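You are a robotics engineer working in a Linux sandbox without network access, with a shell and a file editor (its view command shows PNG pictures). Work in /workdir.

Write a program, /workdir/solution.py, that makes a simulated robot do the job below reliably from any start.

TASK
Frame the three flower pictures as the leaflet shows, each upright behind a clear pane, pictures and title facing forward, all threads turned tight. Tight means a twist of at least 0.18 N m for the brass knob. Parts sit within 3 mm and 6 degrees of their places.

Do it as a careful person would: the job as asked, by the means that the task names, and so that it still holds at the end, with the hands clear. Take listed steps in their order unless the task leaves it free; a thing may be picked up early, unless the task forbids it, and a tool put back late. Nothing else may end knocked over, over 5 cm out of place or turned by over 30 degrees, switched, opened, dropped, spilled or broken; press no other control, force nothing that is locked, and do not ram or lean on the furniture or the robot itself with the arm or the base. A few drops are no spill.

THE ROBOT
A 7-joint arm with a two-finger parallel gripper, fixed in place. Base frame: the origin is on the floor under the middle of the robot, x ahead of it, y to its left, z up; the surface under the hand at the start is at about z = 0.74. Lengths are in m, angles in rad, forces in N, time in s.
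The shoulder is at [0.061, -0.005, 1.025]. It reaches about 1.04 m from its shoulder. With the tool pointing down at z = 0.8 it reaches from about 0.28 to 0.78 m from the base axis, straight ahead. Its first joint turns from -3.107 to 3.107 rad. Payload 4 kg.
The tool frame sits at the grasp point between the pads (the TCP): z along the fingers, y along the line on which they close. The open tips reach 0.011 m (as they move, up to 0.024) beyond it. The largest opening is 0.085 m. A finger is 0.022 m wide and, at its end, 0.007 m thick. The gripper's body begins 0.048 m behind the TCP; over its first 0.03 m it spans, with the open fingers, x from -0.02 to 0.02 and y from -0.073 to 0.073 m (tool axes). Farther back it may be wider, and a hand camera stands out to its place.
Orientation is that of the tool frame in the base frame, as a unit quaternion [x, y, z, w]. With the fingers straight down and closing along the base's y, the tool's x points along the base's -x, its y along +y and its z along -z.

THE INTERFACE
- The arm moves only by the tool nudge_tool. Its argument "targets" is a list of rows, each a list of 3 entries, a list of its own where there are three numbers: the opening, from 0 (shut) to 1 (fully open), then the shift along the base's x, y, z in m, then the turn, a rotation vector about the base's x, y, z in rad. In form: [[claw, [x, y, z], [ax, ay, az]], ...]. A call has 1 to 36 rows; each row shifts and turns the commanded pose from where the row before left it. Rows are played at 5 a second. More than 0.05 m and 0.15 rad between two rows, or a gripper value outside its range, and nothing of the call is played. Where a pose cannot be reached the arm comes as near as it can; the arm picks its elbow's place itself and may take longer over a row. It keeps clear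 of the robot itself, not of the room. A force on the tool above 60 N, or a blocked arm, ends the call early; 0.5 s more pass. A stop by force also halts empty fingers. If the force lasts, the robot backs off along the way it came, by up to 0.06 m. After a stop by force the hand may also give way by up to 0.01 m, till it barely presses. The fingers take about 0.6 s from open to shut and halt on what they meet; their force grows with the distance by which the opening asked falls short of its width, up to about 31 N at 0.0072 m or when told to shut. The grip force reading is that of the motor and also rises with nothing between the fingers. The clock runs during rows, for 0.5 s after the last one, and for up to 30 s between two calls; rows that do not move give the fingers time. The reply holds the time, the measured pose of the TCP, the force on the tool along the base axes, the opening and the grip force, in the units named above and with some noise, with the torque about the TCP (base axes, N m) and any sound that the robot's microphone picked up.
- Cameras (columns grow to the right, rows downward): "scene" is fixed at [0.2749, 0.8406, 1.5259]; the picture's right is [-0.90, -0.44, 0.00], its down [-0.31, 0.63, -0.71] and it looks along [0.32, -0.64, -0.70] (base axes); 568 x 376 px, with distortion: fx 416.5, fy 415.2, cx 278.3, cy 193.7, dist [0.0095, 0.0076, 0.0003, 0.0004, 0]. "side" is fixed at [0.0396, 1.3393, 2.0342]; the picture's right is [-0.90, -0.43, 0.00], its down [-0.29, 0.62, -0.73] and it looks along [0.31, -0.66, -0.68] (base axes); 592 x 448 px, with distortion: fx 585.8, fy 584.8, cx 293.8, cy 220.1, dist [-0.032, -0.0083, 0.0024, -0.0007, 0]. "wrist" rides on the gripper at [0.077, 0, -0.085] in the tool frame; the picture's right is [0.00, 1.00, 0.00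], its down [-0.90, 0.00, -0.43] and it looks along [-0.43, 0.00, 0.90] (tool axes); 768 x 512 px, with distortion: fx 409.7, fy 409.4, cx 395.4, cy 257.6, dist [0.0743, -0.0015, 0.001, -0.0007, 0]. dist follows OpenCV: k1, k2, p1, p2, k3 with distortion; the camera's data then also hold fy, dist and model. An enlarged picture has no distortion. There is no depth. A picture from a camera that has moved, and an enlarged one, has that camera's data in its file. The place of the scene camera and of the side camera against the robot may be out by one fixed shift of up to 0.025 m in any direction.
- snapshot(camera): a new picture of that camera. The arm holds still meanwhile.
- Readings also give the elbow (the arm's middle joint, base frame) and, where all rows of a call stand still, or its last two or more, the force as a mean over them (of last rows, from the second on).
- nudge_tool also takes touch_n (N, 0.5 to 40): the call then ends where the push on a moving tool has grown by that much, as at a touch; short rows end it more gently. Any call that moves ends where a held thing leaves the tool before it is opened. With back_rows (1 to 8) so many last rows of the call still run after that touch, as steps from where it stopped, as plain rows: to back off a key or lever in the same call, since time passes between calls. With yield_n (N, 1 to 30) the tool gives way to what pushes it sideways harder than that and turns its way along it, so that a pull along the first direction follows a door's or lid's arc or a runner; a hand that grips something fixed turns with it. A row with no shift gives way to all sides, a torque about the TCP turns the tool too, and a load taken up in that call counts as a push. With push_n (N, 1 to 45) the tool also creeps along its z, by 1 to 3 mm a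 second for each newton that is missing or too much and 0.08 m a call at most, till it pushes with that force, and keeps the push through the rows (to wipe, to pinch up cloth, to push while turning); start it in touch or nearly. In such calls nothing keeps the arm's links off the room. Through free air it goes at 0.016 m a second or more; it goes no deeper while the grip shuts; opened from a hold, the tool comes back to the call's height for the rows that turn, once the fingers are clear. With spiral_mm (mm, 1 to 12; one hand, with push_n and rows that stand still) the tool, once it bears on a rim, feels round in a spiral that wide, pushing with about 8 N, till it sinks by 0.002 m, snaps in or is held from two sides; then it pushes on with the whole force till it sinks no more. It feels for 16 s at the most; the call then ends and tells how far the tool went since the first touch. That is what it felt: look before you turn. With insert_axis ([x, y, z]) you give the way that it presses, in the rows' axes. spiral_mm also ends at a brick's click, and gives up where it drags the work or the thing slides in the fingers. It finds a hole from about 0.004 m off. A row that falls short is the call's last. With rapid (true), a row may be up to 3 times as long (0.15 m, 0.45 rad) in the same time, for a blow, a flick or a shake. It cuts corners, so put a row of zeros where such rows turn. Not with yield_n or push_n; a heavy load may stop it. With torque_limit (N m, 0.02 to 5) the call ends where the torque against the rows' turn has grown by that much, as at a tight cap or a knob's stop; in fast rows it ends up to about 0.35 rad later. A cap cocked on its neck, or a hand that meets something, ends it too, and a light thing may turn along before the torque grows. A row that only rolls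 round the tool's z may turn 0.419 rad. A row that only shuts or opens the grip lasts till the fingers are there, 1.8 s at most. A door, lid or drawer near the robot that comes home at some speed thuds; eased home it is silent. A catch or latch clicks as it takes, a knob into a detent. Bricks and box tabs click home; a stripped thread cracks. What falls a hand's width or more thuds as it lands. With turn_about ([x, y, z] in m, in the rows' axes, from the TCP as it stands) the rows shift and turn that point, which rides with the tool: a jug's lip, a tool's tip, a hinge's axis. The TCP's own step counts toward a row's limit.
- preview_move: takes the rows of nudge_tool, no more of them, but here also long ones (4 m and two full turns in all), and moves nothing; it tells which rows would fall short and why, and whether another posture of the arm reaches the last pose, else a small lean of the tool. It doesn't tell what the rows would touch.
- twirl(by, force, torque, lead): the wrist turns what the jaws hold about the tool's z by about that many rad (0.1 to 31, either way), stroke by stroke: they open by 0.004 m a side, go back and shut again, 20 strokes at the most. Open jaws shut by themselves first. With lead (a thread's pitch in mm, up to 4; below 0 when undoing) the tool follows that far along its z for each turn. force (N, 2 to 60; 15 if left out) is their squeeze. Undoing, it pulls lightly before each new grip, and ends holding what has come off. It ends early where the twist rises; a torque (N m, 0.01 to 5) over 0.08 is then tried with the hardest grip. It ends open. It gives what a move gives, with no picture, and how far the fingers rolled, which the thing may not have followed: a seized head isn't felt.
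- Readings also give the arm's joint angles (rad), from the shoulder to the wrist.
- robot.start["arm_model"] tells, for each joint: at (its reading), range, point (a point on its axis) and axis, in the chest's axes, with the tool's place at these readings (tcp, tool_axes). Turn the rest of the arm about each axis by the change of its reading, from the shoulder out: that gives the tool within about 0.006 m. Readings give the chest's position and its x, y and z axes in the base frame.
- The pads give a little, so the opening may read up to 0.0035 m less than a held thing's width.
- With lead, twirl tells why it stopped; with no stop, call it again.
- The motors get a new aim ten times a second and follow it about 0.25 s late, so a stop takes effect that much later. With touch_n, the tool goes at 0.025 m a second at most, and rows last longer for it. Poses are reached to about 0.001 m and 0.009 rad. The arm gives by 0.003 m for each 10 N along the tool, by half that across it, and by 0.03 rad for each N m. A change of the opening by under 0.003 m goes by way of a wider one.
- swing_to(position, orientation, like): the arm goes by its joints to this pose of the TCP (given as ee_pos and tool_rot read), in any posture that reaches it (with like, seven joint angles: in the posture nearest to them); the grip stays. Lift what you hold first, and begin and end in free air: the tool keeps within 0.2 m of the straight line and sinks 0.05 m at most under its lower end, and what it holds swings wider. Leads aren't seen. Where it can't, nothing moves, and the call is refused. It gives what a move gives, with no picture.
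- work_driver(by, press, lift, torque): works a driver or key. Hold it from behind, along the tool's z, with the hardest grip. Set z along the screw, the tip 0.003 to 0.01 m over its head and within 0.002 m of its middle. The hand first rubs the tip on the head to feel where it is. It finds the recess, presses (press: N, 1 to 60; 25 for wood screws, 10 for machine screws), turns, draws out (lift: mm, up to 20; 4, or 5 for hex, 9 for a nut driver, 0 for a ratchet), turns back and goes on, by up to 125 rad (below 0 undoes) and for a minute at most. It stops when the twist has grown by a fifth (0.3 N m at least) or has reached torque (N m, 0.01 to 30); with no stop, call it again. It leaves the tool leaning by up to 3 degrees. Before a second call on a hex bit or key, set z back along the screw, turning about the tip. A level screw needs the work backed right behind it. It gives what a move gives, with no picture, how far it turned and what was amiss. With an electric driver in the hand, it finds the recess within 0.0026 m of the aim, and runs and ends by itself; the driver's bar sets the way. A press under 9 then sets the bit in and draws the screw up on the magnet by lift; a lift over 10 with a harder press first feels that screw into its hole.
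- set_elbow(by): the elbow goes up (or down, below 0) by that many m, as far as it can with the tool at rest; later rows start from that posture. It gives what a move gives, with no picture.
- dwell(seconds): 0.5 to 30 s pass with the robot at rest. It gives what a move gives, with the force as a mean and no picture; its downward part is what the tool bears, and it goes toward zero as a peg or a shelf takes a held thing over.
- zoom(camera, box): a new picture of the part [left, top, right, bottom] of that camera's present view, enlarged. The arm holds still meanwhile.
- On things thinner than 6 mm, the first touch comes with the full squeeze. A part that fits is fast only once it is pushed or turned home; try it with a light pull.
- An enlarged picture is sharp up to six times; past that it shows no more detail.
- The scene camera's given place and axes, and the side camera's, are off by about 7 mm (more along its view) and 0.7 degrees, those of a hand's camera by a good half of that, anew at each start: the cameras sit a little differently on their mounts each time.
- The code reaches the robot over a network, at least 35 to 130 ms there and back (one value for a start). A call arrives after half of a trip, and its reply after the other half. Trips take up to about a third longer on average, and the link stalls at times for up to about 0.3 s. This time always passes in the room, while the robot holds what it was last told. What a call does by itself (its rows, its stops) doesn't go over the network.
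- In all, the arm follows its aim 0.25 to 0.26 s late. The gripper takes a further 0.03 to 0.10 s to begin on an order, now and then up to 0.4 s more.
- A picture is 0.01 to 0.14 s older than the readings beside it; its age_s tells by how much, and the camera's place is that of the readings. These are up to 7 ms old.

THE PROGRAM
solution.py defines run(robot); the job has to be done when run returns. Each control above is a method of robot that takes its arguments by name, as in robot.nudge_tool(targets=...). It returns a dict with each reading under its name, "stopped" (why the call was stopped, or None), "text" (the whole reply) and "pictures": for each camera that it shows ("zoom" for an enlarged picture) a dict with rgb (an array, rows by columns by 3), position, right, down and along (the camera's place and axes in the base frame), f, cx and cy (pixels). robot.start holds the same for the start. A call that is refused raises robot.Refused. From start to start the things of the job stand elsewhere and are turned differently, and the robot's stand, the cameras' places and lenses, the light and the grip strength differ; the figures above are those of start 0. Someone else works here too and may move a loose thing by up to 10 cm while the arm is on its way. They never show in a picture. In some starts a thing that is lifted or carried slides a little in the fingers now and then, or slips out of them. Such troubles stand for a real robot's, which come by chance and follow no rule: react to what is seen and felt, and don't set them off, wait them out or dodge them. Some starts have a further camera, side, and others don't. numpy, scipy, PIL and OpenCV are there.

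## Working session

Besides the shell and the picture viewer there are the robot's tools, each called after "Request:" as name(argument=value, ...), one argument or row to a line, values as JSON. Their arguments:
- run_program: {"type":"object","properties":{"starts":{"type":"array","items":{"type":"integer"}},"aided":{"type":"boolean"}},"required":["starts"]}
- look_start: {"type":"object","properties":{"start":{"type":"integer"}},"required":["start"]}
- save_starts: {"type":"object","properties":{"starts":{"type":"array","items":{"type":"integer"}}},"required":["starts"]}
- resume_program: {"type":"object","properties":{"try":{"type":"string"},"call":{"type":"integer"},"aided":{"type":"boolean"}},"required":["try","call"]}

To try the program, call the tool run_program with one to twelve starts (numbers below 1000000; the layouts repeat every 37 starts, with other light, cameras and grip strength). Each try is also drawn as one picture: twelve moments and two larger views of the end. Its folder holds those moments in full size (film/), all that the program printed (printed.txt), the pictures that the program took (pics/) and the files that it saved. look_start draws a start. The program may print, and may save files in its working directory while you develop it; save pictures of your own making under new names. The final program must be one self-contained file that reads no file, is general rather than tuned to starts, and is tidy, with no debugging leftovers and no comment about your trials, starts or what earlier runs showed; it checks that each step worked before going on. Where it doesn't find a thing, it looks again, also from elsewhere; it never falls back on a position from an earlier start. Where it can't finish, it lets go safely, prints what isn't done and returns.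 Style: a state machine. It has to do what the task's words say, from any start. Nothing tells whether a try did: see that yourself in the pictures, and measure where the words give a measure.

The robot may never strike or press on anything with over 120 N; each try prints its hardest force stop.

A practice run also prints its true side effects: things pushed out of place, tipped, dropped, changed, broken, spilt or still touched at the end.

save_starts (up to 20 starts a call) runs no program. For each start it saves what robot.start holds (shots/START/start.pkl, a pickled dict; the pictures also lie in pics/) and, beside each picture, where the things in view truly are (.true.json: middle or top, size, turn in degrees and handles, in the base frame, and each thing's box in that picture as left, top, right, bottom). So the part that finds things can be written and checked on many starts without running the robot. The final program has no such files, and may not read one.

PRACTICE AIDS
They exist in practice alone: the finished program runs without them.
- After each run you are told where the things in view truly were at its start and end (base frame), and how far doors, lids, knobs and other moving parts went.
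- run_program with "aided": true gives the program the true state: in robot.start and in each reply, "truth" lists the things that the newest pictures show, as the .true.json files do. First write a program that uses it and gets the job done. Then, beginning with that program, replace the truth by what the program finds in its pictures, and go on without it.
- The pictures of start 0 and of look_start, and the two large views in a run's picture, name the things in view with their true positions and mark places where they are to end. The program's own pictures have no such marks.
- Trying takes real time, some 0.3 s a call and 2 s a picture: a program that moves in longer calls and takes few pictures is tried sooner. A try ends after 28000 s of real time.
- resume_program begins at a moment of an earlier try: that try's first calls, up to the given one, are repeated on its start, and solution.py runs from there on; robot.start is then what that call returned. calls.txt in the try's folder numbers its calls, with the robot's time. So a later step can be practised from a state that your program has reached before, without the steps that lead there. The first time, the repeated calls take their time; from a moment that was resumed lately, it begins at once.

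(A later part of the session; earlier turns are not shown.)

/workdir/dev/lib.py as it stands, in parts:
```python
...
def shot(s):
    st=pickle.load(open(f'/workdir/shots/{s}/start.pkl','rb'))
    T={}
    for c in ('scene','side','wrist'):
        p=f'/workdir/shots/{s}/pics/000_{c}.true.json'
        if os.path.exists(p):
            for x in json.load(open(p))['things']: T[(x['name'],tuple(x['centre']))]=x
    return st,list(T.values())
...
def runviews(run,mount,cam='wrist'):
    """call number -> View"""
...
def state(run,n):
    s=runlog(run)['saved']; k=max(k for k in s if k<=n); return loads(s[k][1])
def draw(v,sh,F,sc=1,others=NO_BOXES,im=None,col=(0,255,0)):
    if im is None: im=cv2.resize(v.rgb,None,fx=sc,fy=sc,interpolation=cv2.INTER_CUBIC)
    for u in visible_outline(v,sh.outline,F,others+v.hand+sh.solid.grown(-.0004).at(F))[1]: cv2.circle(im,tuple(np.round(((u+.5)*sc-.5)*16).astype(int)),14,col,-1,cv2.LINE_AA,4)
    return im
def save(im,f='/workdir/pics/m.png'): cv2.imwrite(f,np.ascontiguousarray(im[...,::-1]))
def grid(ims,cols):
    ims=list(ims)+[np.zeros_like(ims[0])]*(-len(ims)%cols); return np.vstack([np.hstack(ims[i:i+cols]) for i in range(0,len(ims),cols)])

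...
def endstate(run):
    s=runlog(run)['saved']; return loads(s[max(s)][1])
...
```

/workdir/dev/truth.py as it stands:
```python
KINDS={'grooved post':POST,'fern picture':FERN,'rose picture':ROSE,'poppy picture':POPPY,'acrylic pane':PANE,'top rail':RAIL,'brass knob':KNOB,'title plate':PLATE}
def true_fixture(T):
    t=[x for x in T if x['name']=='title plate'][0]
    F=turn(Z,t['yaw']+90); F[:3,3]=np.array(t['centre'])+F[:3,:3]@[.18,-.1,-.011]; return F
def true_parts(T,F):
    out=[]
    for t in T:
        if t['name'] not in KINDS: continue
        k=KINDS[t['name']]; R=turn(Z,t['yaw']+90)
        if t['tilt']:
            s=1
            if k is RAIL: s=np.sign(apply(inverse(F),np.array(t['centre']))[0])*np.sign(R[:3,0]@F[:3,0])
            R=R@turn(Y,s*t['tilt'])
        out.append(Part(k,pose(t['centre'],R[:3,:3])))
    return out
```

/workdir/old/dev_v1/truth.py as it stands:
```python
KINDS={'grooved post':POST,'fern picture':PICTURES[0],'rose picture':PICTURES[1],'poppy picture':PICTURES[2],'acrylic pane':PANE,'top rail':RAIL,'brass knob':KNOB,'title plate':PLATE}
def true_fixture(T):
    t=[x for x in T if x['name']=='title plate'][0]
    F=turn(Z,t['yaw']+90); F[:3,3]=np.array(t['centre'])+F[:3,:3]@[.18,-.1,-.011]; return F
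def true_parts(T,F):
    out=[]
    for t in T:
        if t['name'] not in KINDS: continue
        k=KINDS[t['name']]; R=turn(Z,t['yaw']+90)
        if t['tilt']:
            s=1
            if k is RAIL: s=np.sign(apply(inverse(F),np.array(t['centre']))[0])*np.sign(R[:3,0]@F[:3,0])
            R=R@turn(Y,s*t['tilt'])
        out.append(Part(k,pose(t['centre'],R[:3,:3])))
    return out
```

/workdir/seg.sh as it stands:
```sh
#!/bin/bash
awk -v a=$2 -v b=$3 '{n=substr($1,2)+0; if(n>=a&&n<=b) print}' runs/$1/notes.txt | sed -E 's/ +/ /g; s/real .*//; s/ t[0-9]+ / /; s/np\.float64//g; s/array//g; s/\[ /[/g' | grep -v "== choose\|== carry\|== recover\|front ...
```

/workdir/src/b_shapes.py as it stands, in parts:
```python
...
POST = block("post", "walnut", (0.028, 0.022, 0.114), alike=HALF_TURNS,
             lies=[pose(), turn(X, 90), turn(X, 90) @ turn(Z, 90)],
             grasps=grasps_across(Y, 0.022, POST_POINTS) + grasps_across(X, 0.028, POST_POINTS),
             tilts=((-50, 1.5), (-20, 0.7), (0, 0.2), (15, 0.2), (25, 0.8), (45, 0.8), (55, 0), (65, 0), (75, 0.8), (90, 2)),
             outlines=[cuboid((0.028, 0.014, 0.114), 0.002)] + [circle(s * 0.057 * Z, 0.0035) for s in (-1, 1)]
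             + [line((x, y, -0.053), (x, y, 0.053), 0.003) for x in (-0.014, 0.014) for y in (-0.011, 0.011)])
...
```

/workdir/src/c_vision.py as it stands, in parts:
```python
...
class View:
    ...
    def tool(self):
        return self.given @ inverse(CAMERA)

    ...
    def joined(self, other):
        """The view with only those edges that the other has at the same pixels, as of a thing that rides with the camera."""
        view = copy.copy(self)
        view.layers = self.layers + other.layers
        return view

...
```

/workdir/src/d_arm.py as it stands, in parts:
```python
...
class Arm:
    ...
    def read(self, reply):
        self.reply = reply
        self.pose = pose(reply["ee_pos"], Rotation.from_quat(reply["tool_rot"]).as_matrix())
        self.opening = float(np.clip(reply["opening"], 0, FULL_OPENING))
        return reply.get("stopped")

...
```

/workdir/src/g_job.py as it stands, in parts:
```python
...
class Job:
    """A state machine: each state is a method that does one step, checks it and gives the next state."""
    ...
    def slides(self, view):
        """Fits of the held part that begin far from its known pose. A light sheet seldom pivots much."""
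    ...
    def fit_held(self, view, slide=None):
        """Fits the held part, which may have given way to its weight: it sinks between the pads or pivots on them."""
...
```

```bash
cd /workdir && ls shots | sort -n | tr '\n' ' '; cat > t75.py <<'EOF'
exec(open('dev/lib.py').read())
for s in sorted(int(x) for x in os.listdir('shots')):
    T=shot(s)[1]
    odd=[(t['name'],t['centre'],t['tilt'],{k:v for k,v in t.items() if k not in ('name','centre','tilt','box','yaw')}) for t in T if t.get('tilt') and t['name'] in KINDS]
    if odd: print(s,odd)
print([t for t in shot(28)[1] if 'knob' in t['name']])
EOF
python t75.py | cut -c1-400
```

```text
0 1 2 3 4 5 6 7 8 9 10 11 12 13 14 15 16 17 18 19 26 27 28 29 30 31 32 33 0 [('grooved post', [0.512, 0.07, 0.766], 90, {'size': [0.022, 0.028, 0.114], 'foot_top_z': [0.752, 0.78]}), ('grooved post', [0.512, 0.015, 0.766], 90, {'size': [0.022, 0.028, 0.114], 'foot_top_z': [0.752, 0.78]}), ('grooved post', [0.512, -0.04, 0.766], 90, {'size': [0.022, 0.028, 0.114], 'foot_top_z': [0.752, 0.78]}), ('grooved post', [0.512, -0.095, 0.766], 90, {'size': [0.022, 0.028, 0.114], 
1 [('grooved post', [0.305, -0.207, 0.766], 90, {'size': [0.022, 0.028, 0.114], 'foot_top_z': [0.752, 0.78]}), ('grooved post', [0.267, -0.245, 0.766], 90, {'size': [0.022, 0.028, 0.114], 'foot_top_z': [0.752, 0.78]}), ('grooved post', [0.228, -0.284, 0.766], 90, {'size': [0.022, 0.028, 0.114], 'foot_top_z': [0.752, 0.78]}), ('grooved post', [0.189, -0.323, 0.766], 90, {'size': [0.022, 0.028, 0.11
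2 [('grooved post', [0.412, 0.07, 0.766], 90, {'size': [0.022, 0.028, 0.114], 'foot_top_z': [0.752, 0.78]}), ('grooved post', [0.412, 0.015, 0.766], 90, {'size': [0.022, 0.028, 0.114], 'foot_top_z': [0.752, 0.78]}), ('grooved post', [0.412, -0.04, 0.766], 90, {'size': [0.022, 0.028, 0.114], 'foot_top_z': [0.752, 0.78]}), ('grooved post', [0.412, -0.095, 0.766], 90, {'size': [0.022, 0.028, 0.114], 
3 [('grooved post', [0.512, 0.07, 0.766], 90, {'size': [0.022, 0.028, 0.114], 'foot_top_z': [0.752, 0.78]}), ('grooved post', [0.512, 0.015, 0.766], 90, {'size': [0.022, 0.028, 0.114], 'foot_top_z': [0.752, 0.78]}), ('grooved post', [0.512, -0.04, 0.766], 90, {'size': [0.022, 0.028, 0.114], 'foot_top_z': [0.752, 0.78]}), ('grooved post', [0.512, -0.095, 0.766], 90, {'size': [0.022, 0.028, 0.114], 
4 [('grooved post', [0.462, 0.12, 0.766], 90, {'size': [0.022, 0.028, 0.114], 'foot_top_z': [0.752, 0.78]}), ('grooved post', [0.462, 0.065, 0.766], 90, {'size': [0.022, 0.028, 0.114], 'foot_top_z': [0.752, 0.78]}), ('grooved post', [0.462, 0.01, 0.766], 90, {'size': [0.022, 0.028, 0.114], 'foot_top_z': [0.752, 0.78]}), ('grooved post', [0.462, -0.045, 0.766], 90, {'size': [0.022, 0.028, 0.114], '
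5 [('grooved post', [0.562, 0.02, 0.766], 90, {'size': [0.022, 0.028, 0.114], 'foot_top_z': [0.752, 0.78]}), ('grooved post', [0.562, -0.035, 0.766], 90, {'size': [0.022, 0.028, 0.114], 'foot_top_z': [0.752, 0.78]}), ('grooved post', [0.562, -0.09, 0.766], 90, {'size': [0.022, 0.028, 0.114], 'foot_top_z': [0.752, 0.78]}), ('grooved post', [0.562, -0.145, 0.766], 90, {'size': [0.022, 0.028, 0.114],
6 [('grooved post', [0.412, 0.07, 0.766], 90, {'size': [0.022, 0.028, 0.114], 'foot_top_z': [0.752, 0.78]}), ('grooved post', [0.412, 0.015, 0.766], 90, {'size': [0.022, 0.028, 0.114], 'foot_top_z': [0.752, 0.78]}), ('grooved post', [0.412, -0.04, 0.766], 90, {'size': [0.022, 0.028, 0.114], 'foot_top_z': [0.752, 0.78]}), ('grooved post', [0.412, -0.095, 0.766], 90, {'size': [0.022, 0.028, 0.114], 
7 [('grooved post', [0.462, 0.12, 0.766], 90, {'size': [0.022, 0.028, 0.114], 'foot_top_z': [0.752, 0.78]}), ('grooved post', [0.462, 0.065, 0.766], 90, {'size': [0.022, 0.028, 0.114], 'foot_top_z': [0.752, 0.78]}), ('grooved post', [0.462, 0.01, 0.766], 90, {'size': [0.022, 0.028, 0.114], 'foot_top_z': [0.752, 0.78]}), ('grooved post', [0.462, -0.045, 0.766], 90, {'size': [0.022, 0.028, 0.114], '
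8 [('grooved post', [0.412, 0.07, 0.766], 90, {'size': [0.022, 0.028, 0.114], 'foot_top_z': [0.752, 0.78]}), ('grooved post', [0.412, 0.015, 0.766], 90, {'size': [0.022, 0.028, 0.114], 'foot_top_z': [0.752, 0.78]}), ('grooved post', [0.412, -0.04, 0.766], 90, {'size': [0.022, 0.028, 0.114], 'foot_top_z': [0.752, 0.78]}), ('grooved post', [0.412, -0.095, 0.766], 90, {'size': [0.022, 0.028, 0.114], 
9 [('grooved post', [0.462, 0.07, 0.766], 90, {'size': [0.022, 0.028, 0.114], 'foot_top_z': [0.752, 0.78]}), ('grooved post', [0.462, 0.015, 0.766], 90, {'size': [0.022, 0.028, 0.114], 'foot_top_z': [0.752, 0.78]}), ('grooved post', [0.462, -0.04, 0.766], 90, {'size': [0.022, 0.028, 0.114], 'foot_top_z': [0.752, 0.78]}), ('grooved post', [0.462, -0.095, 0.766], 90, {'size': [0.022, 0.028, 0.114], 
10 [('grooved post', [0.412, 0.02, 0.766], 90, {'size': [0.022, 0.028, 0.114], 'foot_top_z': [0.752, 0.78]}), ('grooved post', [0.412, -0.035, 0.766], 90, {'size': [0.022, 0.028, 0.114], 'foot_top_z': [0.752, 0.78]}), ('grooved post', [0.412, -0.09, 0.766], 90, {'size': [0.022, 0.028, 0.114], 'foot_top_z': [0.752, 0.78]}), ('grooved post', [0.412, -0.145, 0.766], 90, {'size': [0.022, 0.028, 0.114]
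11 [('grooved post', [0.512, 0.07, 0.766], 90, {'size': [0.022, 0.028, 0.114], 'foot_top_z': [0.752, 0.78]}), ('grooved post', [0.512, 0.015, 0.766], 90, {'size': [0.022, 0.028, 0.114], 'foot_top_z': [0.752, 0.78]}), ('grooved post', [0.512, -0.04, 0.766], 90, {'size': [0.022, 0.028, 0.114], 'foot_top_z': [0.752, 0.78]}), ('grooved post', [0.512, -0.095, 0.766], 90, {'size': [0.022, 0.028, 0.114],
12 [('grooved post', [0.512, 0.02, 0.766], 90, {'size': [0.022, 0.028, 0.114], 'foot_top_z': [0.752, 0.78]}), ('grooved post', [0.512, -0.035, 0.766], 90, {'size': [0.022, 0.028, 0.114], 'foot_top_z': [0.752, 0.78]}), ('grooved post', [0.512, -0.09, 0.766], 90, {'size': [0.022, 0.028, 0.114], 'foot_top_z': [0.752, 0.78]}), ('grooved post', [0.512, -0.145, 0.766], 90, {'size': [0.022, 0.028, 0.114]
13 [('grooved post', [0.512, 0.07, 0.766], 90, {'size': [0.022, 0.028, 0.114], 'foot_top_z': [0.752, 0.78]}), ('grooved post', [0.512, 0.015, 0.766], 90, {'size': [0.022, 0.028, 0.114], 'foot_top_z': [0.752, 0.78]}), ('grooved post', [0.512, -0.04, 0.766], 90, {'size': [0.022, 0.028, 0.114], 'foot_top_z': [0.752, 0.78]}), ('grooved post', [0.512, -0.095, 0.766], 90, {'size': [0.022, 0.028, 0.114],
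14 [('grooved post', [0.462, 0.02, 0.766], 90, {'size': [0.022, 0.028, 0.114], 'foot_top_z': [0.752, 0.78]}), ('grooved post', [0.462, -0.035, 0.766], 90, {'size': [0.022, 0.028, 0.114], 'foot_top_z': [0.752, 0.78]}), ('grooved post', [0.462, -0.09, 0.766], 90, {'size': [0.022, 0.028, 0.114], 'foot_top_z': [0.752, 0.78]}), ('grooved post', [0.462, -0.145, 0.766], 90, {'size': [0.022, 0.028, 0.114]
15 [('grooved post', [0.512, 0.02, 0.766], 90, {'size': [0.022, 0.028, 0.114], 'foot_top_z': [0.752, 0.78]}), ('grooved post', [0.512, -0.035, 0.766], 90, {'size': [0.022, 0.028, 0.114], 'foot_top_z': [0.752, 0.78]}), ('grooved post', [0.512, -0.09, 0.766], 90, {'size': [0.022, 0.028, 0.114], 'foot_top_z': [0.752, 0.78]}), ('grooved post', [0.512, -0.145, 0.766], 90, {'size': [0.022, 0.028, 0.114]
16 [('grooved post', [0.412, 0.07, 0.766], 90, {'size': [0.022, 0.028, 0.114], 'foot_top_z': [0.752, 0.78]}), ('grooved post', [0.412, 0.015, 0.766], 90, {'size': [0.022, 0.028, 0.114], 'foot_top_z': [0.752, 0.78]}), ('grooved post', [0.412, -0.04, 0.766], 90, {'size': [0.022, 0.028, 0.114], 'foot_top_z': [0.752, 0.78]}), ('grooved post', [0.412, -0.095, 0.766], 90, {'size': [0.022, 0.028, 0.114],
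17 [('grooved post', [0.412, 0.07, 0.766], 90, {'size': [0.022, 0.028, 0.114], 'foot_top_z': [0.752, 0.78]}), ('grooved post', [0.412, 0.015, 0.766], 90, {'size': [0.022, 0.028, 0.114], 'foot_top_z': [0.752, 0.78]}), ('grooved post', [0.412, -0.04, 0.766], 90, {'size': [0.022, 0.028, 0.114], 'foot_top_z': [0.752, 0.78]}), ('grooved post', [0.412, -0.095, 0.766], 90, {'size': [0.022, 0.028, 0.114],
18 [('grooved post', [0.412, 0.02, 0.766], 90, {'size': [0.022, 0.028, 0.114], 'foot_top_z': [0.752, 0.78]}), ('grooved post', [0.412, -0.035, 0.766], 90, {'size': [0.022, 0.028, 0.114], 'foot_top_z': [0.752, 0.78]}), ('grooved post', [0.412, -0.09, 0.766], 90, {'size': [0.022, 0.028, 0.114], 'foot_top_z': [0.752, 0.78]}), ('grooved post', [0.412, -0.145, 0.766], 90, {'size': [0.022, 0.028, 0.114]
19 [('grooved post', [0.412, 0.12, 0.766], 90, {'size': [0.022, 0.028, 0.114], 'foot_top_z': [0.752, 0.78]}), ('grooved post', [0.412, 0.065, 0.766], 90, {'size': [0.022, 0.028, 0.114], 'foot_top_z': [0.752, 0.78]}), ('grooved post', [0.412, 0.01, 0.766], 90, {'size': [0.022, 0.028, 0.114], 'foot_top_z': [0.752, 0.78]}), ('grooved post', [0.412, -0.045, 0.766], 90, {'size': [0.022, 0.028, 0.114], 
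26 [('grooved post', [0.512, 0.02, 0.766], 90, {'size': [0.022, 0.028, 0.114], 'foot_top_z': [0.752, 0.78]}), ('grooved post', [0.512, -0.035, 0.766], 90, {'size': [0.022, 0.028, 0.114], 'foot_top_z': [0.752, 0.78]}), ('grooved post', [0.512, -0.09, 0.766], 90, {'size': [0.022, 0.028, 0.114], 'foot_top_z': [0.752, 0.78]}), ('grooved post', [0.512, -0.145, 0.766], 90, {'size': [0.022, 0.028, 0.114]
27 [('grooved post', [0.412, 0.02, 0.766], 90, {'size': [0.022, 0.028, 0.114], 'foot_top_z': [0.752, 0.78]}), ('grooved post', [0.412, -0.035, 0.766], 90, {'size': [0.022, 0.028, 0.114], 'foot_top_z': [0.752, 0.78]}), ('grooved post', [0.412, -0.09, 0.766], 90, {'size': [0.022, 0.028, 0.114], 'foot_top_z': [0.752, 0.78]}), ('grooved post', [0.412, -0.145, 0.766], 90, {'size': [0.022, 0.028, 0.114]
28 [('grooved post', [0.412, 0.02, 0.766], 90, {'size': [0.022, 0.028, 0.114], 'foot_top_z': [0.752, 0.78]}), ('grooved post', [0.412, -0.035, 0.766], 90, {'size': [0.022, 0.028, 0.114], 'foot_top_z': [0.752, 0.78]}), ('grooved post', [0.412, -0.09, 0.766], 90, {'size': [0.022, 0.028, 0.114], 'foot_top_z': [0.752, 0.78]}), ('grooved post', [0.412, -0.145, 0.766], 90, {'size': [0.022, 0.028, 0.114]
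29 [('grooved post', [0.412, 0.02, 0.766], 90, {'size': [0.022, 0.028, 0.114], 'foot_top_z': [0.752, 0.78]}), ('grooved post', [0.412, -0.035, 0.766], 90, {'size': [0.022, 0.028, 0.114], 'foot_top_z': [0.752, 0.78]}), ('grooved post', [0.412, -0.09, 0.766], 90, {'size': [0.022, 0.028, 0.114], 'foot_top_z': [0.752, 0.78]}), ('grooved post', [0.412, -0.145, 0.766], 90, {'size': [0.022, 0.028, 0.114]
30 [('grooved post', [0.412, 0.07, 0.766], 90, {'size': [0.022, 0.028, 0.114], 'foot_top_z': [0.752, 0.78]}), ('grooved post', [0.412, 0.015, 0.766], 90, {'size': [0.022, 0.028, 0.114], 'foot_top_z': [0.752, 0.78]}), ('grooved post', [0.412, -0.04, 0.766], 90, {'size': [0.022, 0.028, 0.114], 'foot_top_z': [0.752, 0.78]}), ('grooved post', [0.412, -0.095, 0.766], 90, {'size': [0.022, 0.028, 0.114],
31 [('grooved post', [0.412, 0.02, 0.766], 90, {'size': [0.022, 0.028, 0.114], 'foot_top_z': [0.752, 0.78]}), ('grooved post', [0.412, -0.035, 0.766], 90, {'size': [0.022, 0.028, 0.114], 'foot_top_z': [0.752, 0.78]}), ('grooved post', [0.412, -0.09, 0.766], 90, {'size': [0.022, 0.028, 0.114], 'foot_top_z': [0.752, 0.78]}), ('grooved post', [0.412, -0.145, 0.766], 90, {'size': [0.022, 0.028, 0.114]
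32 [('grooved post', [0.512, -0.03, 0.766], 90, {'size': [0.022, 0.028, 0.114], 'foot_top_z': [0.752, 0.78]}), ('grooved post', [0.512, -0.085, 0.766], 90, {'size': [0.022, 0.028, 0.114], 'foot_top_z': [0.752, 0.78]}), ('grooved post', [0.512, -0.14, 0.766], 90, {'size': [0.022, 0.028, 0.114], 'foot_top_z': [0.752, 0.78]}), ('grooved post', [0.512, -0.195, 0.766], 90, {'size': [0.022, 0.028, 0.114
33 [('grooved post', [0.512, -0.03, 0.766], 90, {'size': [0.022, 0.028, 0.114], 'foot_top_z': [0.752, 0.78]}), ('grooved post', [0.512, -0.085, 0.766], 90, {'size': [0.022, 0.028, 0.114], 'foot_top_z': [0.752, 0.78]}), ('grooved post', [0.512, -0.14, 0.766], 90, {'size': [0.022, 0.028, 0.114], 'foot_top_z': [0.752, 0.78]}), ('grooved post', [0.512, -0.195, 0.766], 90, {'size': [0.022, 0.028, 0.114
[{'name': 'brass knob', 'centre': [0.417, 0.42, 0.767], 'size': [0.026, 0.026, 0.03], 'yaw': 108.0, 'tilt': 0, 'foot_top_z': [0.752, 0.782]}, {'name': 'brass knob', 'centre': [0.719, 0.05, 0.755], 'size': [0.026, 0.026, 0.03], 'yaw': -146.0, 'tilt': 180, 'foot_top_z': [0.74, 0.77], 'box': [415, 338, 436, 364]}]
```

```bash
cd /workdir && cat > t75.py <<'EOF'
exec(open('dev/lib.py').read())
for s in sorted(int(x) for x in os.listdir('shots')):
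    T=shot(s)[1]
    odd=[(t['name'],t['centre'][2],t['tilt']) for t in T if t['name'] in KINDS and t['tilt']!=(90 if 'post' in t['name'] else 0)]
    if odd: print(s,odd)
EOF
python t75.py; cat t16.py | head -50
```

```text
15 [('top rail', 0.757, 19)]
16 [('top rail', 0.755, 27)]
28 [('brass knob', 0.755, 180)]
32 [('brass knob', 0.755, 180)]
exec(open('/workdir/dev/lib.py').read())
class R: pass
for s in map(int,sys.argv[1:]):
    st,T=shot(s); r=R(); r.start=st; arm=Arm(r); F=true_fixture(T)
    vs=[View(st['pictures']['scene'],np.zeros(6))]
    room=Room(F,find_leaflet(vs,F)[1]); room.parts=true_parts(T,F); t0=time.time(); out=[]
    if room.missing(): print(s,'missing',[k.name for k in room.missing()])
    for place in PLACES:
        if not room.loose(place.kind): continue
        for it in range(5):
            e=early_move(arm,room,[]) if place is PLACES[0] else None
            t=e or next_transfer(arm,room,place,[])
            if t is None: out.append('NONE '+place.kind.name+str([apply(inverse(F),p.pose[:3,3]) for p in room.loose(place.kind)])); p=room.loose(place.kind)[0]; p.pose,p.place=room.target(place),place; break
            out.append(('E:' if e else '' if t.place else 'r:')+t.part.kind.name.split()[-1][:4]+f'{t.grasp.tilt}/{t.cost:.1f}'+(str((inverse(F)@t.pick)[:3,1:].T.round(3)).replace('\n','') if e else '')+('N' if t.grasp.play<.01 else '')+(str(apply(inverse(F),t.target[:3,3])[:2]) if e else ''))
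            t.part.pose,t.part.place=t.target,t.place
            if t.place: break
    print(s,f'{time.time()-t0:.0f}s',' '.join(out),flush=True)
```

```bash
cd /workdir && ./seg.sh 026_start32 20 200 | grep -v "knob\|over \|lower\|held\|standing\|fronts\|swing" ; echo; ./seg.sh 026_start28 190 280 | grep -v "knob\|over \|standing\|fronts\|swing"
```

```text
#27 found top rail 0.700 [-0.105 -0. 0.007]
#27 weak post 0.380 [-0.153 -0.316 0.014]
#27 weak post 0.390 [-0.182 -0.37 0.014]
#27 found post 0.740 [-0.153 -0.26 0.014]
#27 found post 0.720 [-0.153 -0.205 0.014]
#27 weak post 0.320 [-0.152 -0.37 0.014]
#27 weak post 0.320 [-0.152 -0.37 0.014]
#27 weak post 0.400 [-0.153 -0.316 0.014]
#33 found post 0.870 [-0.154 -0.369 0.014]
#33 found post 0.860 [-0.153 -0.315 0.014]
#39 plan post [-0.153 -0.205 0.014] to [0. 0.144 0.077] tilt 70 cost 0.400 fall 0.000 0.016
#42 seen 0.835 [-1.9 -0.1 -0.0 | 0 0 2]
#48 gripped 0.022 28.500 [-0.1 -0.3 0.3 | 5 3 8] [0.7, -0.1, 0.0]
#60 put 0.755 [0.2 0.0 -0.4 | 2 1 -1] foot 0.650 [0.2 0.0 0.0 | 0 0 -3] 0.001
#60 plan post [-0.154 -0.369 0.014] to [-0. 0.048 0.077] tilt 65 cost 0.824 fall 0.000 0.016
#64 seen 0.894 [2.1 -0.9 -0.0 | -0 0 -1]
#70 gripped 0.015 0.100 [-0.5 -0.1 -0.0 | 5 3 1] [0.0, -0.5, -0.1]
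#72 SETBACK in grasp the fingers missed the post
#75 not found: post
#81 found post 0.970 [-0.153 -0.316 0.014]
#81 found post 0.780 [-0.091 -0.386 0.011]
#81 plan post [-0.153 -0.316 0.014] to [-0. 0.048 0.077] tilt 65 cost 1.156 fall 0.000 0.016
#85 seen 0.722 [1.4 0.2 0.0 | 0 -0 -3]
#91 gripped 0.022 28.500 [0.0 0.5 0.6 | 4 3 -2] [-0.9, -0.4, -0.3]
#103 put 0.560 [0.2 0.3 -0.5 | 0 1 -10] foot 0.781 [0.3 0.0 -0.0 | 0 0 -1] 0.000
#103 plan post [-0.153 -0.26 0.014] to [0.082 -0.382 0.057] tilt 90 cost 1.500 fall 0.000 0.016
#106 seen 0.842 [-1.3 -0.3 -0.0 | -0 -0 -3]
#112 gripped 0.022 28.700 [-0.1 0.3 -0.4 | -0 2 -8] [0.4, 0.3, -0.1]
#132 put 0.836 [0.0 -0.1 0.2 | -1 -0 -12] foot 0.000 [-0.0 0.0 -0.0 | 0 -0 -0] 0.000
#132 plan post [0.082 -0.382 0.057] to [-0. -0.048 0.077] tilt 55 cost 0.000 fall 0.000 0.016
#135 seen 0.719 [-1.1 -0.2 -0.0 | 0 -0 -2]
#141 gripped 0.022 28.500 [-0.7 -0.7 0.1 | 6 -1 6] [0.8, 0.4, 0.3]
#153 put 0.715 [0.2 -0.4 -0.1 | 0 -1 7] foot 0.751 [0.3 -0.4 -0.0 | 0 0 -1] 0.001
#153 plan post [-0.091 -0.386 0.011] to [-0.173 -0.04 0.057] tilt 75 cost 2.000 fall 0.000 0.016
#156 seen 0.709 [0.4 0.9 0.0 | -0 -0 25]
#162 gripped 0.022 8.400 [0.0 0.9 -0.0 | 1 5 4] [-0.6, -0.3, -0.8]
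#164 SETBACK in grasp the fingers missed the post
#166 not found: post
#172 found post 0.830 [-0.092 -0.385 0.014]
#172 plan post [-0.092 -0.385 0.014] to [0. -0.144 0.077] tilt 55 cost 1.306 fall 0.000 0.016
#176 seen 0.852 [3.6 -1.0 0.0 | 0 0 -7]
#182 gripped 0.022 28.400 [-0.1 -0.3 -0.1 | 3 -7 2] [0.8, 0.2, 0.8]
#194 put 0.830 [-0.1 -0.2 -0.1 | 0 0 -6] foot 0.748 [-0.2 -0.2 -0.0 | 0 0 -2] 0.000
#194 plan fern picture [-0.07 0.34 0.056] to [0.006 0.096 0.076] tilt 60 cost 0.384 fall 0.048 0.016
#197 seen 0.949 [0.5 0.1 0.1 | -0 3 0]

#191 gripped 0.028 38.300 [0.3 -0.7 1.1 | -9 -2 0] [-0.2, -0.2, 0.0]
#195 held 1 0.726 end [-0.1 8.5 -0.4 | 69 0 0] 0.028
#197 held 2 0.727 end [-0.1 8.6 -0.4 | 70 0 0] 0.028
#197 held? 0.926 [0.0 28.1 1.9 | 242 0 0]
#202 lower 0.130 True [-0.2 -0.5 137.7] [5. 3. 3.] [0.0, 0.3, 1.3] [0.0, -0.03, -0.01]
#202 == try_again 
#204 held 1 0.756 end [0.0 1.4 -0.1 | 13 0 0] 0.028
#206 held 2 0.759 end [0.0 1.4 -0.1 | 12 0 0] 0.028
#206 held? 0.926 [0.0 17.3 1.1 | 153 -0 0]
#211 lower 0.130 False [-0.7 0. 130.1] [3. -1. -5.] [0.6, 0.1, -0.9] [0.0, 0.0, -0.03]
#212 lower 0.007 True [1.2 -6.9 50.2] [-4. -3. -11.] [-0.5, -1.3, 0.0] [-0.03, 0.03, 0.01]
#215 put 0.237 [-0.3 0.0 -0.3 | 1 12 -17] foot 0.551 [-0.4 0.5 0.0 | -0 -0 2] 0.001
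#215 SETBACK in verify the post is not where it was put
#215 == check_foot 
#222 check foot 0.835 [0.0 0.4 0.0 | -0 -0 0]
#222 not found: post
#228 placed? post 0.270 [0.1 -0.2 0.1 | -0 -1 4]
#228 found post 0.720 [-0.026 -0.244 0.014]
#228 plan post [-0.026 -0.244 0.014] to [-0.096 -0.293 0.057] tilt -90 cost 2.257 fall 0.000 0.016
#231 other? 0.471 0.727 [4.4 1.0 -2.9 | 87 -1568 -1]
#231 seen 0.727 [5.1 -0.7 -3.0 | 82 -1568 3]
#231 plan post [-0.021 -0.244 0.011] to [-0.135 -0.369 0.057] tilt -95 cost 3.777 fall 0.000 0.006
#234 seen 0.660 [0.1 0.5 0.0 | -0 0 -2]
#240 gripped 0.023 7.200 [-0.5 -2.1 0.6 | -2 1 -0] [1.5, -1.1, 4.5]
#242 SETBACK in grasp the fingers missed the post
#245 not found: post
#251 placed? post 0.220 [-0.3 -0.4 -0.6 | -2 1 4]
#251 found post 0.900 [-0.021 -0.246 0.014]
#251 plan post [-0.021 -0.246 0.014] to [-0.16 -0.307 0.057] tilt 95 cost 4.370 fall 0.000 0.006
#254 seen 0.978 [-0.2 1.0 0.0 | 0 0 -2]
#260 gripped 0.022 38.800 [-0.3 -1.4 0.2 | 1 5 -6] [-1.1, 0.0, -1.1]
#264 held 1 0.979 end [0.3 0.1 0.6 | -1 7 0] 0.022
#267 lower -0.003 True [0. -0.1 1.8] [-2. -2. -1.] [0.3, -0.2, 0.0] [0.01, -0.04, -0.04]
#270 put 1.000 [0.3 0.4 -1.4 | 0 0 4] foot 0.524 [0.5 1.7 0.0 | -0 -0 4] 0.002
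#270 plan post [-0.16 -0.307 0.057] to [-0. -0.144 0.077] tilt 10 cost 0.200 fall 0.000 0.016
#273 seen 0.737 [-0.9 -0.7 -0.0 | -0 -0 -9]
#279 gripped 0.022 30.800 [1.2 -0.2 -0.2 | -1 -7 -8] [-0.2, 0.5, 0.0]
```

```bash
cd /workdir && ./seg.sh 026_start30 248 300 | grep -v "knob\|over \|lower\|held\|swing" ; echo; ./seg.sh 026_start29 290 320 | grep -v "knob\|over \|swing\|lower\|held"; ./seg.sh 026_start26 52 75 | grep -v "knob\|over \|swing\|lower\|held"
```

```text
#251 put 0.931 [-0.5 0.0 1.1 | -0 -5 -4] foot 0.757 [-0.6 0.0 -0.0 | -0 -0 -0] 0.001
#251 plan pane [0.015 -0.29 0.056] to [-0.006 0. 0.076] tilt 25 cost 0.392 fall 0.024 0.016
#254 other? 0.508 0.508 [0.0 -0.0 -0.0 | 0 -0 0]
#254 seen 0.508 [-1.0 -0.2 0.0 | -0 -1 2]
#254 SETBACK in approach the pane is not where it was
#254 standing pane [(0.0, 0), (0.0, 0), (0.0, 0), (0.06, 0), (0.5, 0)]
#254 plan pane [0.07 -0.29 0.056] to [-0.006 0. 0.076] tilt 15 cost 0.392 fall 0.024 0.016
#257 seen 0.947 [-0.6 -0.4 -0.0 | 0 -1 -0]
#263 gripped 0.081 28.600 [0.3 -0.6 -0.4 | -3 9 1] [-0.4, -0.1, 2.3]
#275 put 0.960 [-0.3 -0.0 1.1 | 0 -2 2] foot 0.615 [-0.5 0.2 -0.0 | 0 0 2] 0.001
#275 plan pane [0.014 -0.29 0.056] to [-0.006 -0.096 0.076] tilt 25 cost 0.552 fall 0.044 0.016
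#278 other? 0.547 0.547 [-0.0 0.0 -0.0 | -0 -0 0]
#278 seen 0.547 [0.1 -0.1 -0.0 | -0 1 2]
#278 SETBACK in approach the pane is not where it was
#278 standing pane [(0.0, 0), (0.0, 0), (0.0, 0), (0.06, 0), (0.55, 0), (0.26, 4)]
#278 plan pane [0.015 -0.291 0.056] to [-0.006 -0.096 0.076] tilt 10 cost 0.619 fall 0.044 0.016
#281 seen 0.690 [-0.3 0.1 -0.0 | 0 -0 -0]
#287 gripped 0.081 29.000 [-0.3 -0.1 -0.5 | -4 1 -4] [-0.4, 0.3, -0.6]
#300 put 1.000 [-0.2 0.0 1.2 | -0 -1 -4] foot 0.679 [-0.5 0.5 0.0 | 0 0 4] 0.001
#300 plan top rail [-0.105 0. 0.007] to [-0.125 -0.026 0.007] tilt -15 cost 1.900 fall 0.000 0.016

#293 put 0.893 [-0.2 0.0 0.1 | -0 -2 -3] foot 0.784 [0.1 -0.1 0.0 | 0 0 1] 0.000
#293 plan pane [-0.04 -0.29 0.056] to [-0.006 0. 0.076] tilt 25 cost 0.392 fall 0.024 0.016
#296 other? 0.539 0.576 [0.2 0.0 -0.0 | -0 -31 0]
#296 seen 0.539 [-0.4 -0.4 -0.0 | 0 -2 0]
#296 SETBACK in approach the pane is not where it was
#296 standing pane [(0.0, 0), (0.0, 0), (0.0, 0), (0.53, 0), (0.21, 4)]
#296 plan pane [0.071 -0.29 0.056] to [-0.006 0. 0.076] tilt 25 cost 0.392 fall 0.024 0.016
#299 seen 0.773 [-0.5 0.3 0.0 | -0 -1 -1]
#305 gripped 0.081 39.600 [0.6 0.5 0.4 | 1 2 -5] [0.1, 0.6, 1.0]
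#316 put 0.933 [-0.2 -0.0 -0.1 | -0 -2 1] foot 0.668 [0.1 -0.2 0.0 | 0 0 1] 0.000
#316 plan pane [-0.04 -0.29 0.056] to [-0.006 -0.096 0.076] tilt 15 cost 0.552 fall 0.044 0.016
#319 seen 0.829 [-0.2 0.3 -0.0 | 0 1 0]
#56 standing pane [(0.48, 0)]
#56 plan post [-0.153 -0.205 0.014] to [0. 0.144 0.077] tilt 75 cost 1.100 fall 0.000 0.016
#59 other? 0.215 0.215 [0.0 0.0 0.0 | 0 0 0]
#59 seen 0.215 [-0.7 -0.2 -0.0 | -0 -0 -6]
#59 SETBACK in approach the post is not where it was
#60 weak post 0.540 [-0.13 -0.185 0.011]
#60 weak post 0.440 [-0.082 -0.193 0.057]
#60 weak post 0.560 [-0.129 -0.197 0.011]
#60 not found: post
#66 found post 0.890 [-0.125 -0.194 0.014]
#66 plan post [-0.153 -0.37 0.014] to [0. 0.144 0.077] tilt 75 cost 1.100 fall 0.000 0.016
#69 seen 0.827 [-0.3 -0.4 -0.0 | -0 -0 1]
#75 gripped 0.022 24.800 [-1.7 0.1 -0.9 | -1 1 2] [0.5, 0.3, -0.3]
```

```bash
cd /workdir && ./seg.sh 026_start28 170 192; cat > t76.py <<'EOF'
exec(open('dev/lib.py').read())
QUIET=1
run='026_start28'; S=endstate(run); V=runviews(run,S['arm'].mount); ims=[]
s=state(run,194); J=Job.__new__(Job); J.__dict__.update(s); t=s['transfer']
for k,prev in ((197,195),(206,204)):
    v=V[k]; vv=v.joined(V[prev]); J.arm=v
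    h,sh=J.fit_held(vv); o,b=max(J.slides(vv),key=lambda x:x[1]); print(sh,b)
    for H,col in ((s['held'],(0,255,0)),(h,(255,255,0)),(o,(255,0,255))):
        W=v.tool@H; im=draw(v,POST,W,sc=2,col=col)
        ims.append(im[150:950,560:1000])
save(cv2.resize(grid(ims,3),None,fx=.8,fy=.8,interpolation=cv2.INTER_AREA))
EOF
python t76.py
```

```text
#173 low swing True 13 [1.611 1.184 0. 1.873 -1.61 -1.574 0.084] [1.62 1.182 0.016 1.878 -1.613 -1.56 0.082]
#176 held 1 0.765 end [-0.0 0.0 -0.4 | -1 -0 0] 0.022
#178 over [-0.8 1. 5.2] [-2. -1. 1.] [0.5, -1.3, -0.3] [0.0, 0.0, 0.03]
#179 lower -0.003 True [-0.5 -0.2 0.7] [-2. -1. 1.] [0.2, 0.0, -1.1] [-0.03, -0.01, -0.02]
#182 put 0.618 [0.3 -0.2 0.2 | -1 -3 -12] foot 0.646 [0.9 0.1 0.0 | 0 0 -13] 0.003
#182 plan post [-0.194 0.191 0.057] to [-0. -0.144 0.077] tilt 55 cost 0.000 fall 0.000 0.016
#185 seen 0.795 [-1.6 -0.4 -0.0 | -0 0 3]
#191 gripped 0.028 38.300 [0.3 -0.7 1.1 | -9 -2 0] [-0.2, -0.2, 0.0]
0.7266727019356786 0.9261564037294723
0.7253504488856817 0.9202974986177999
```

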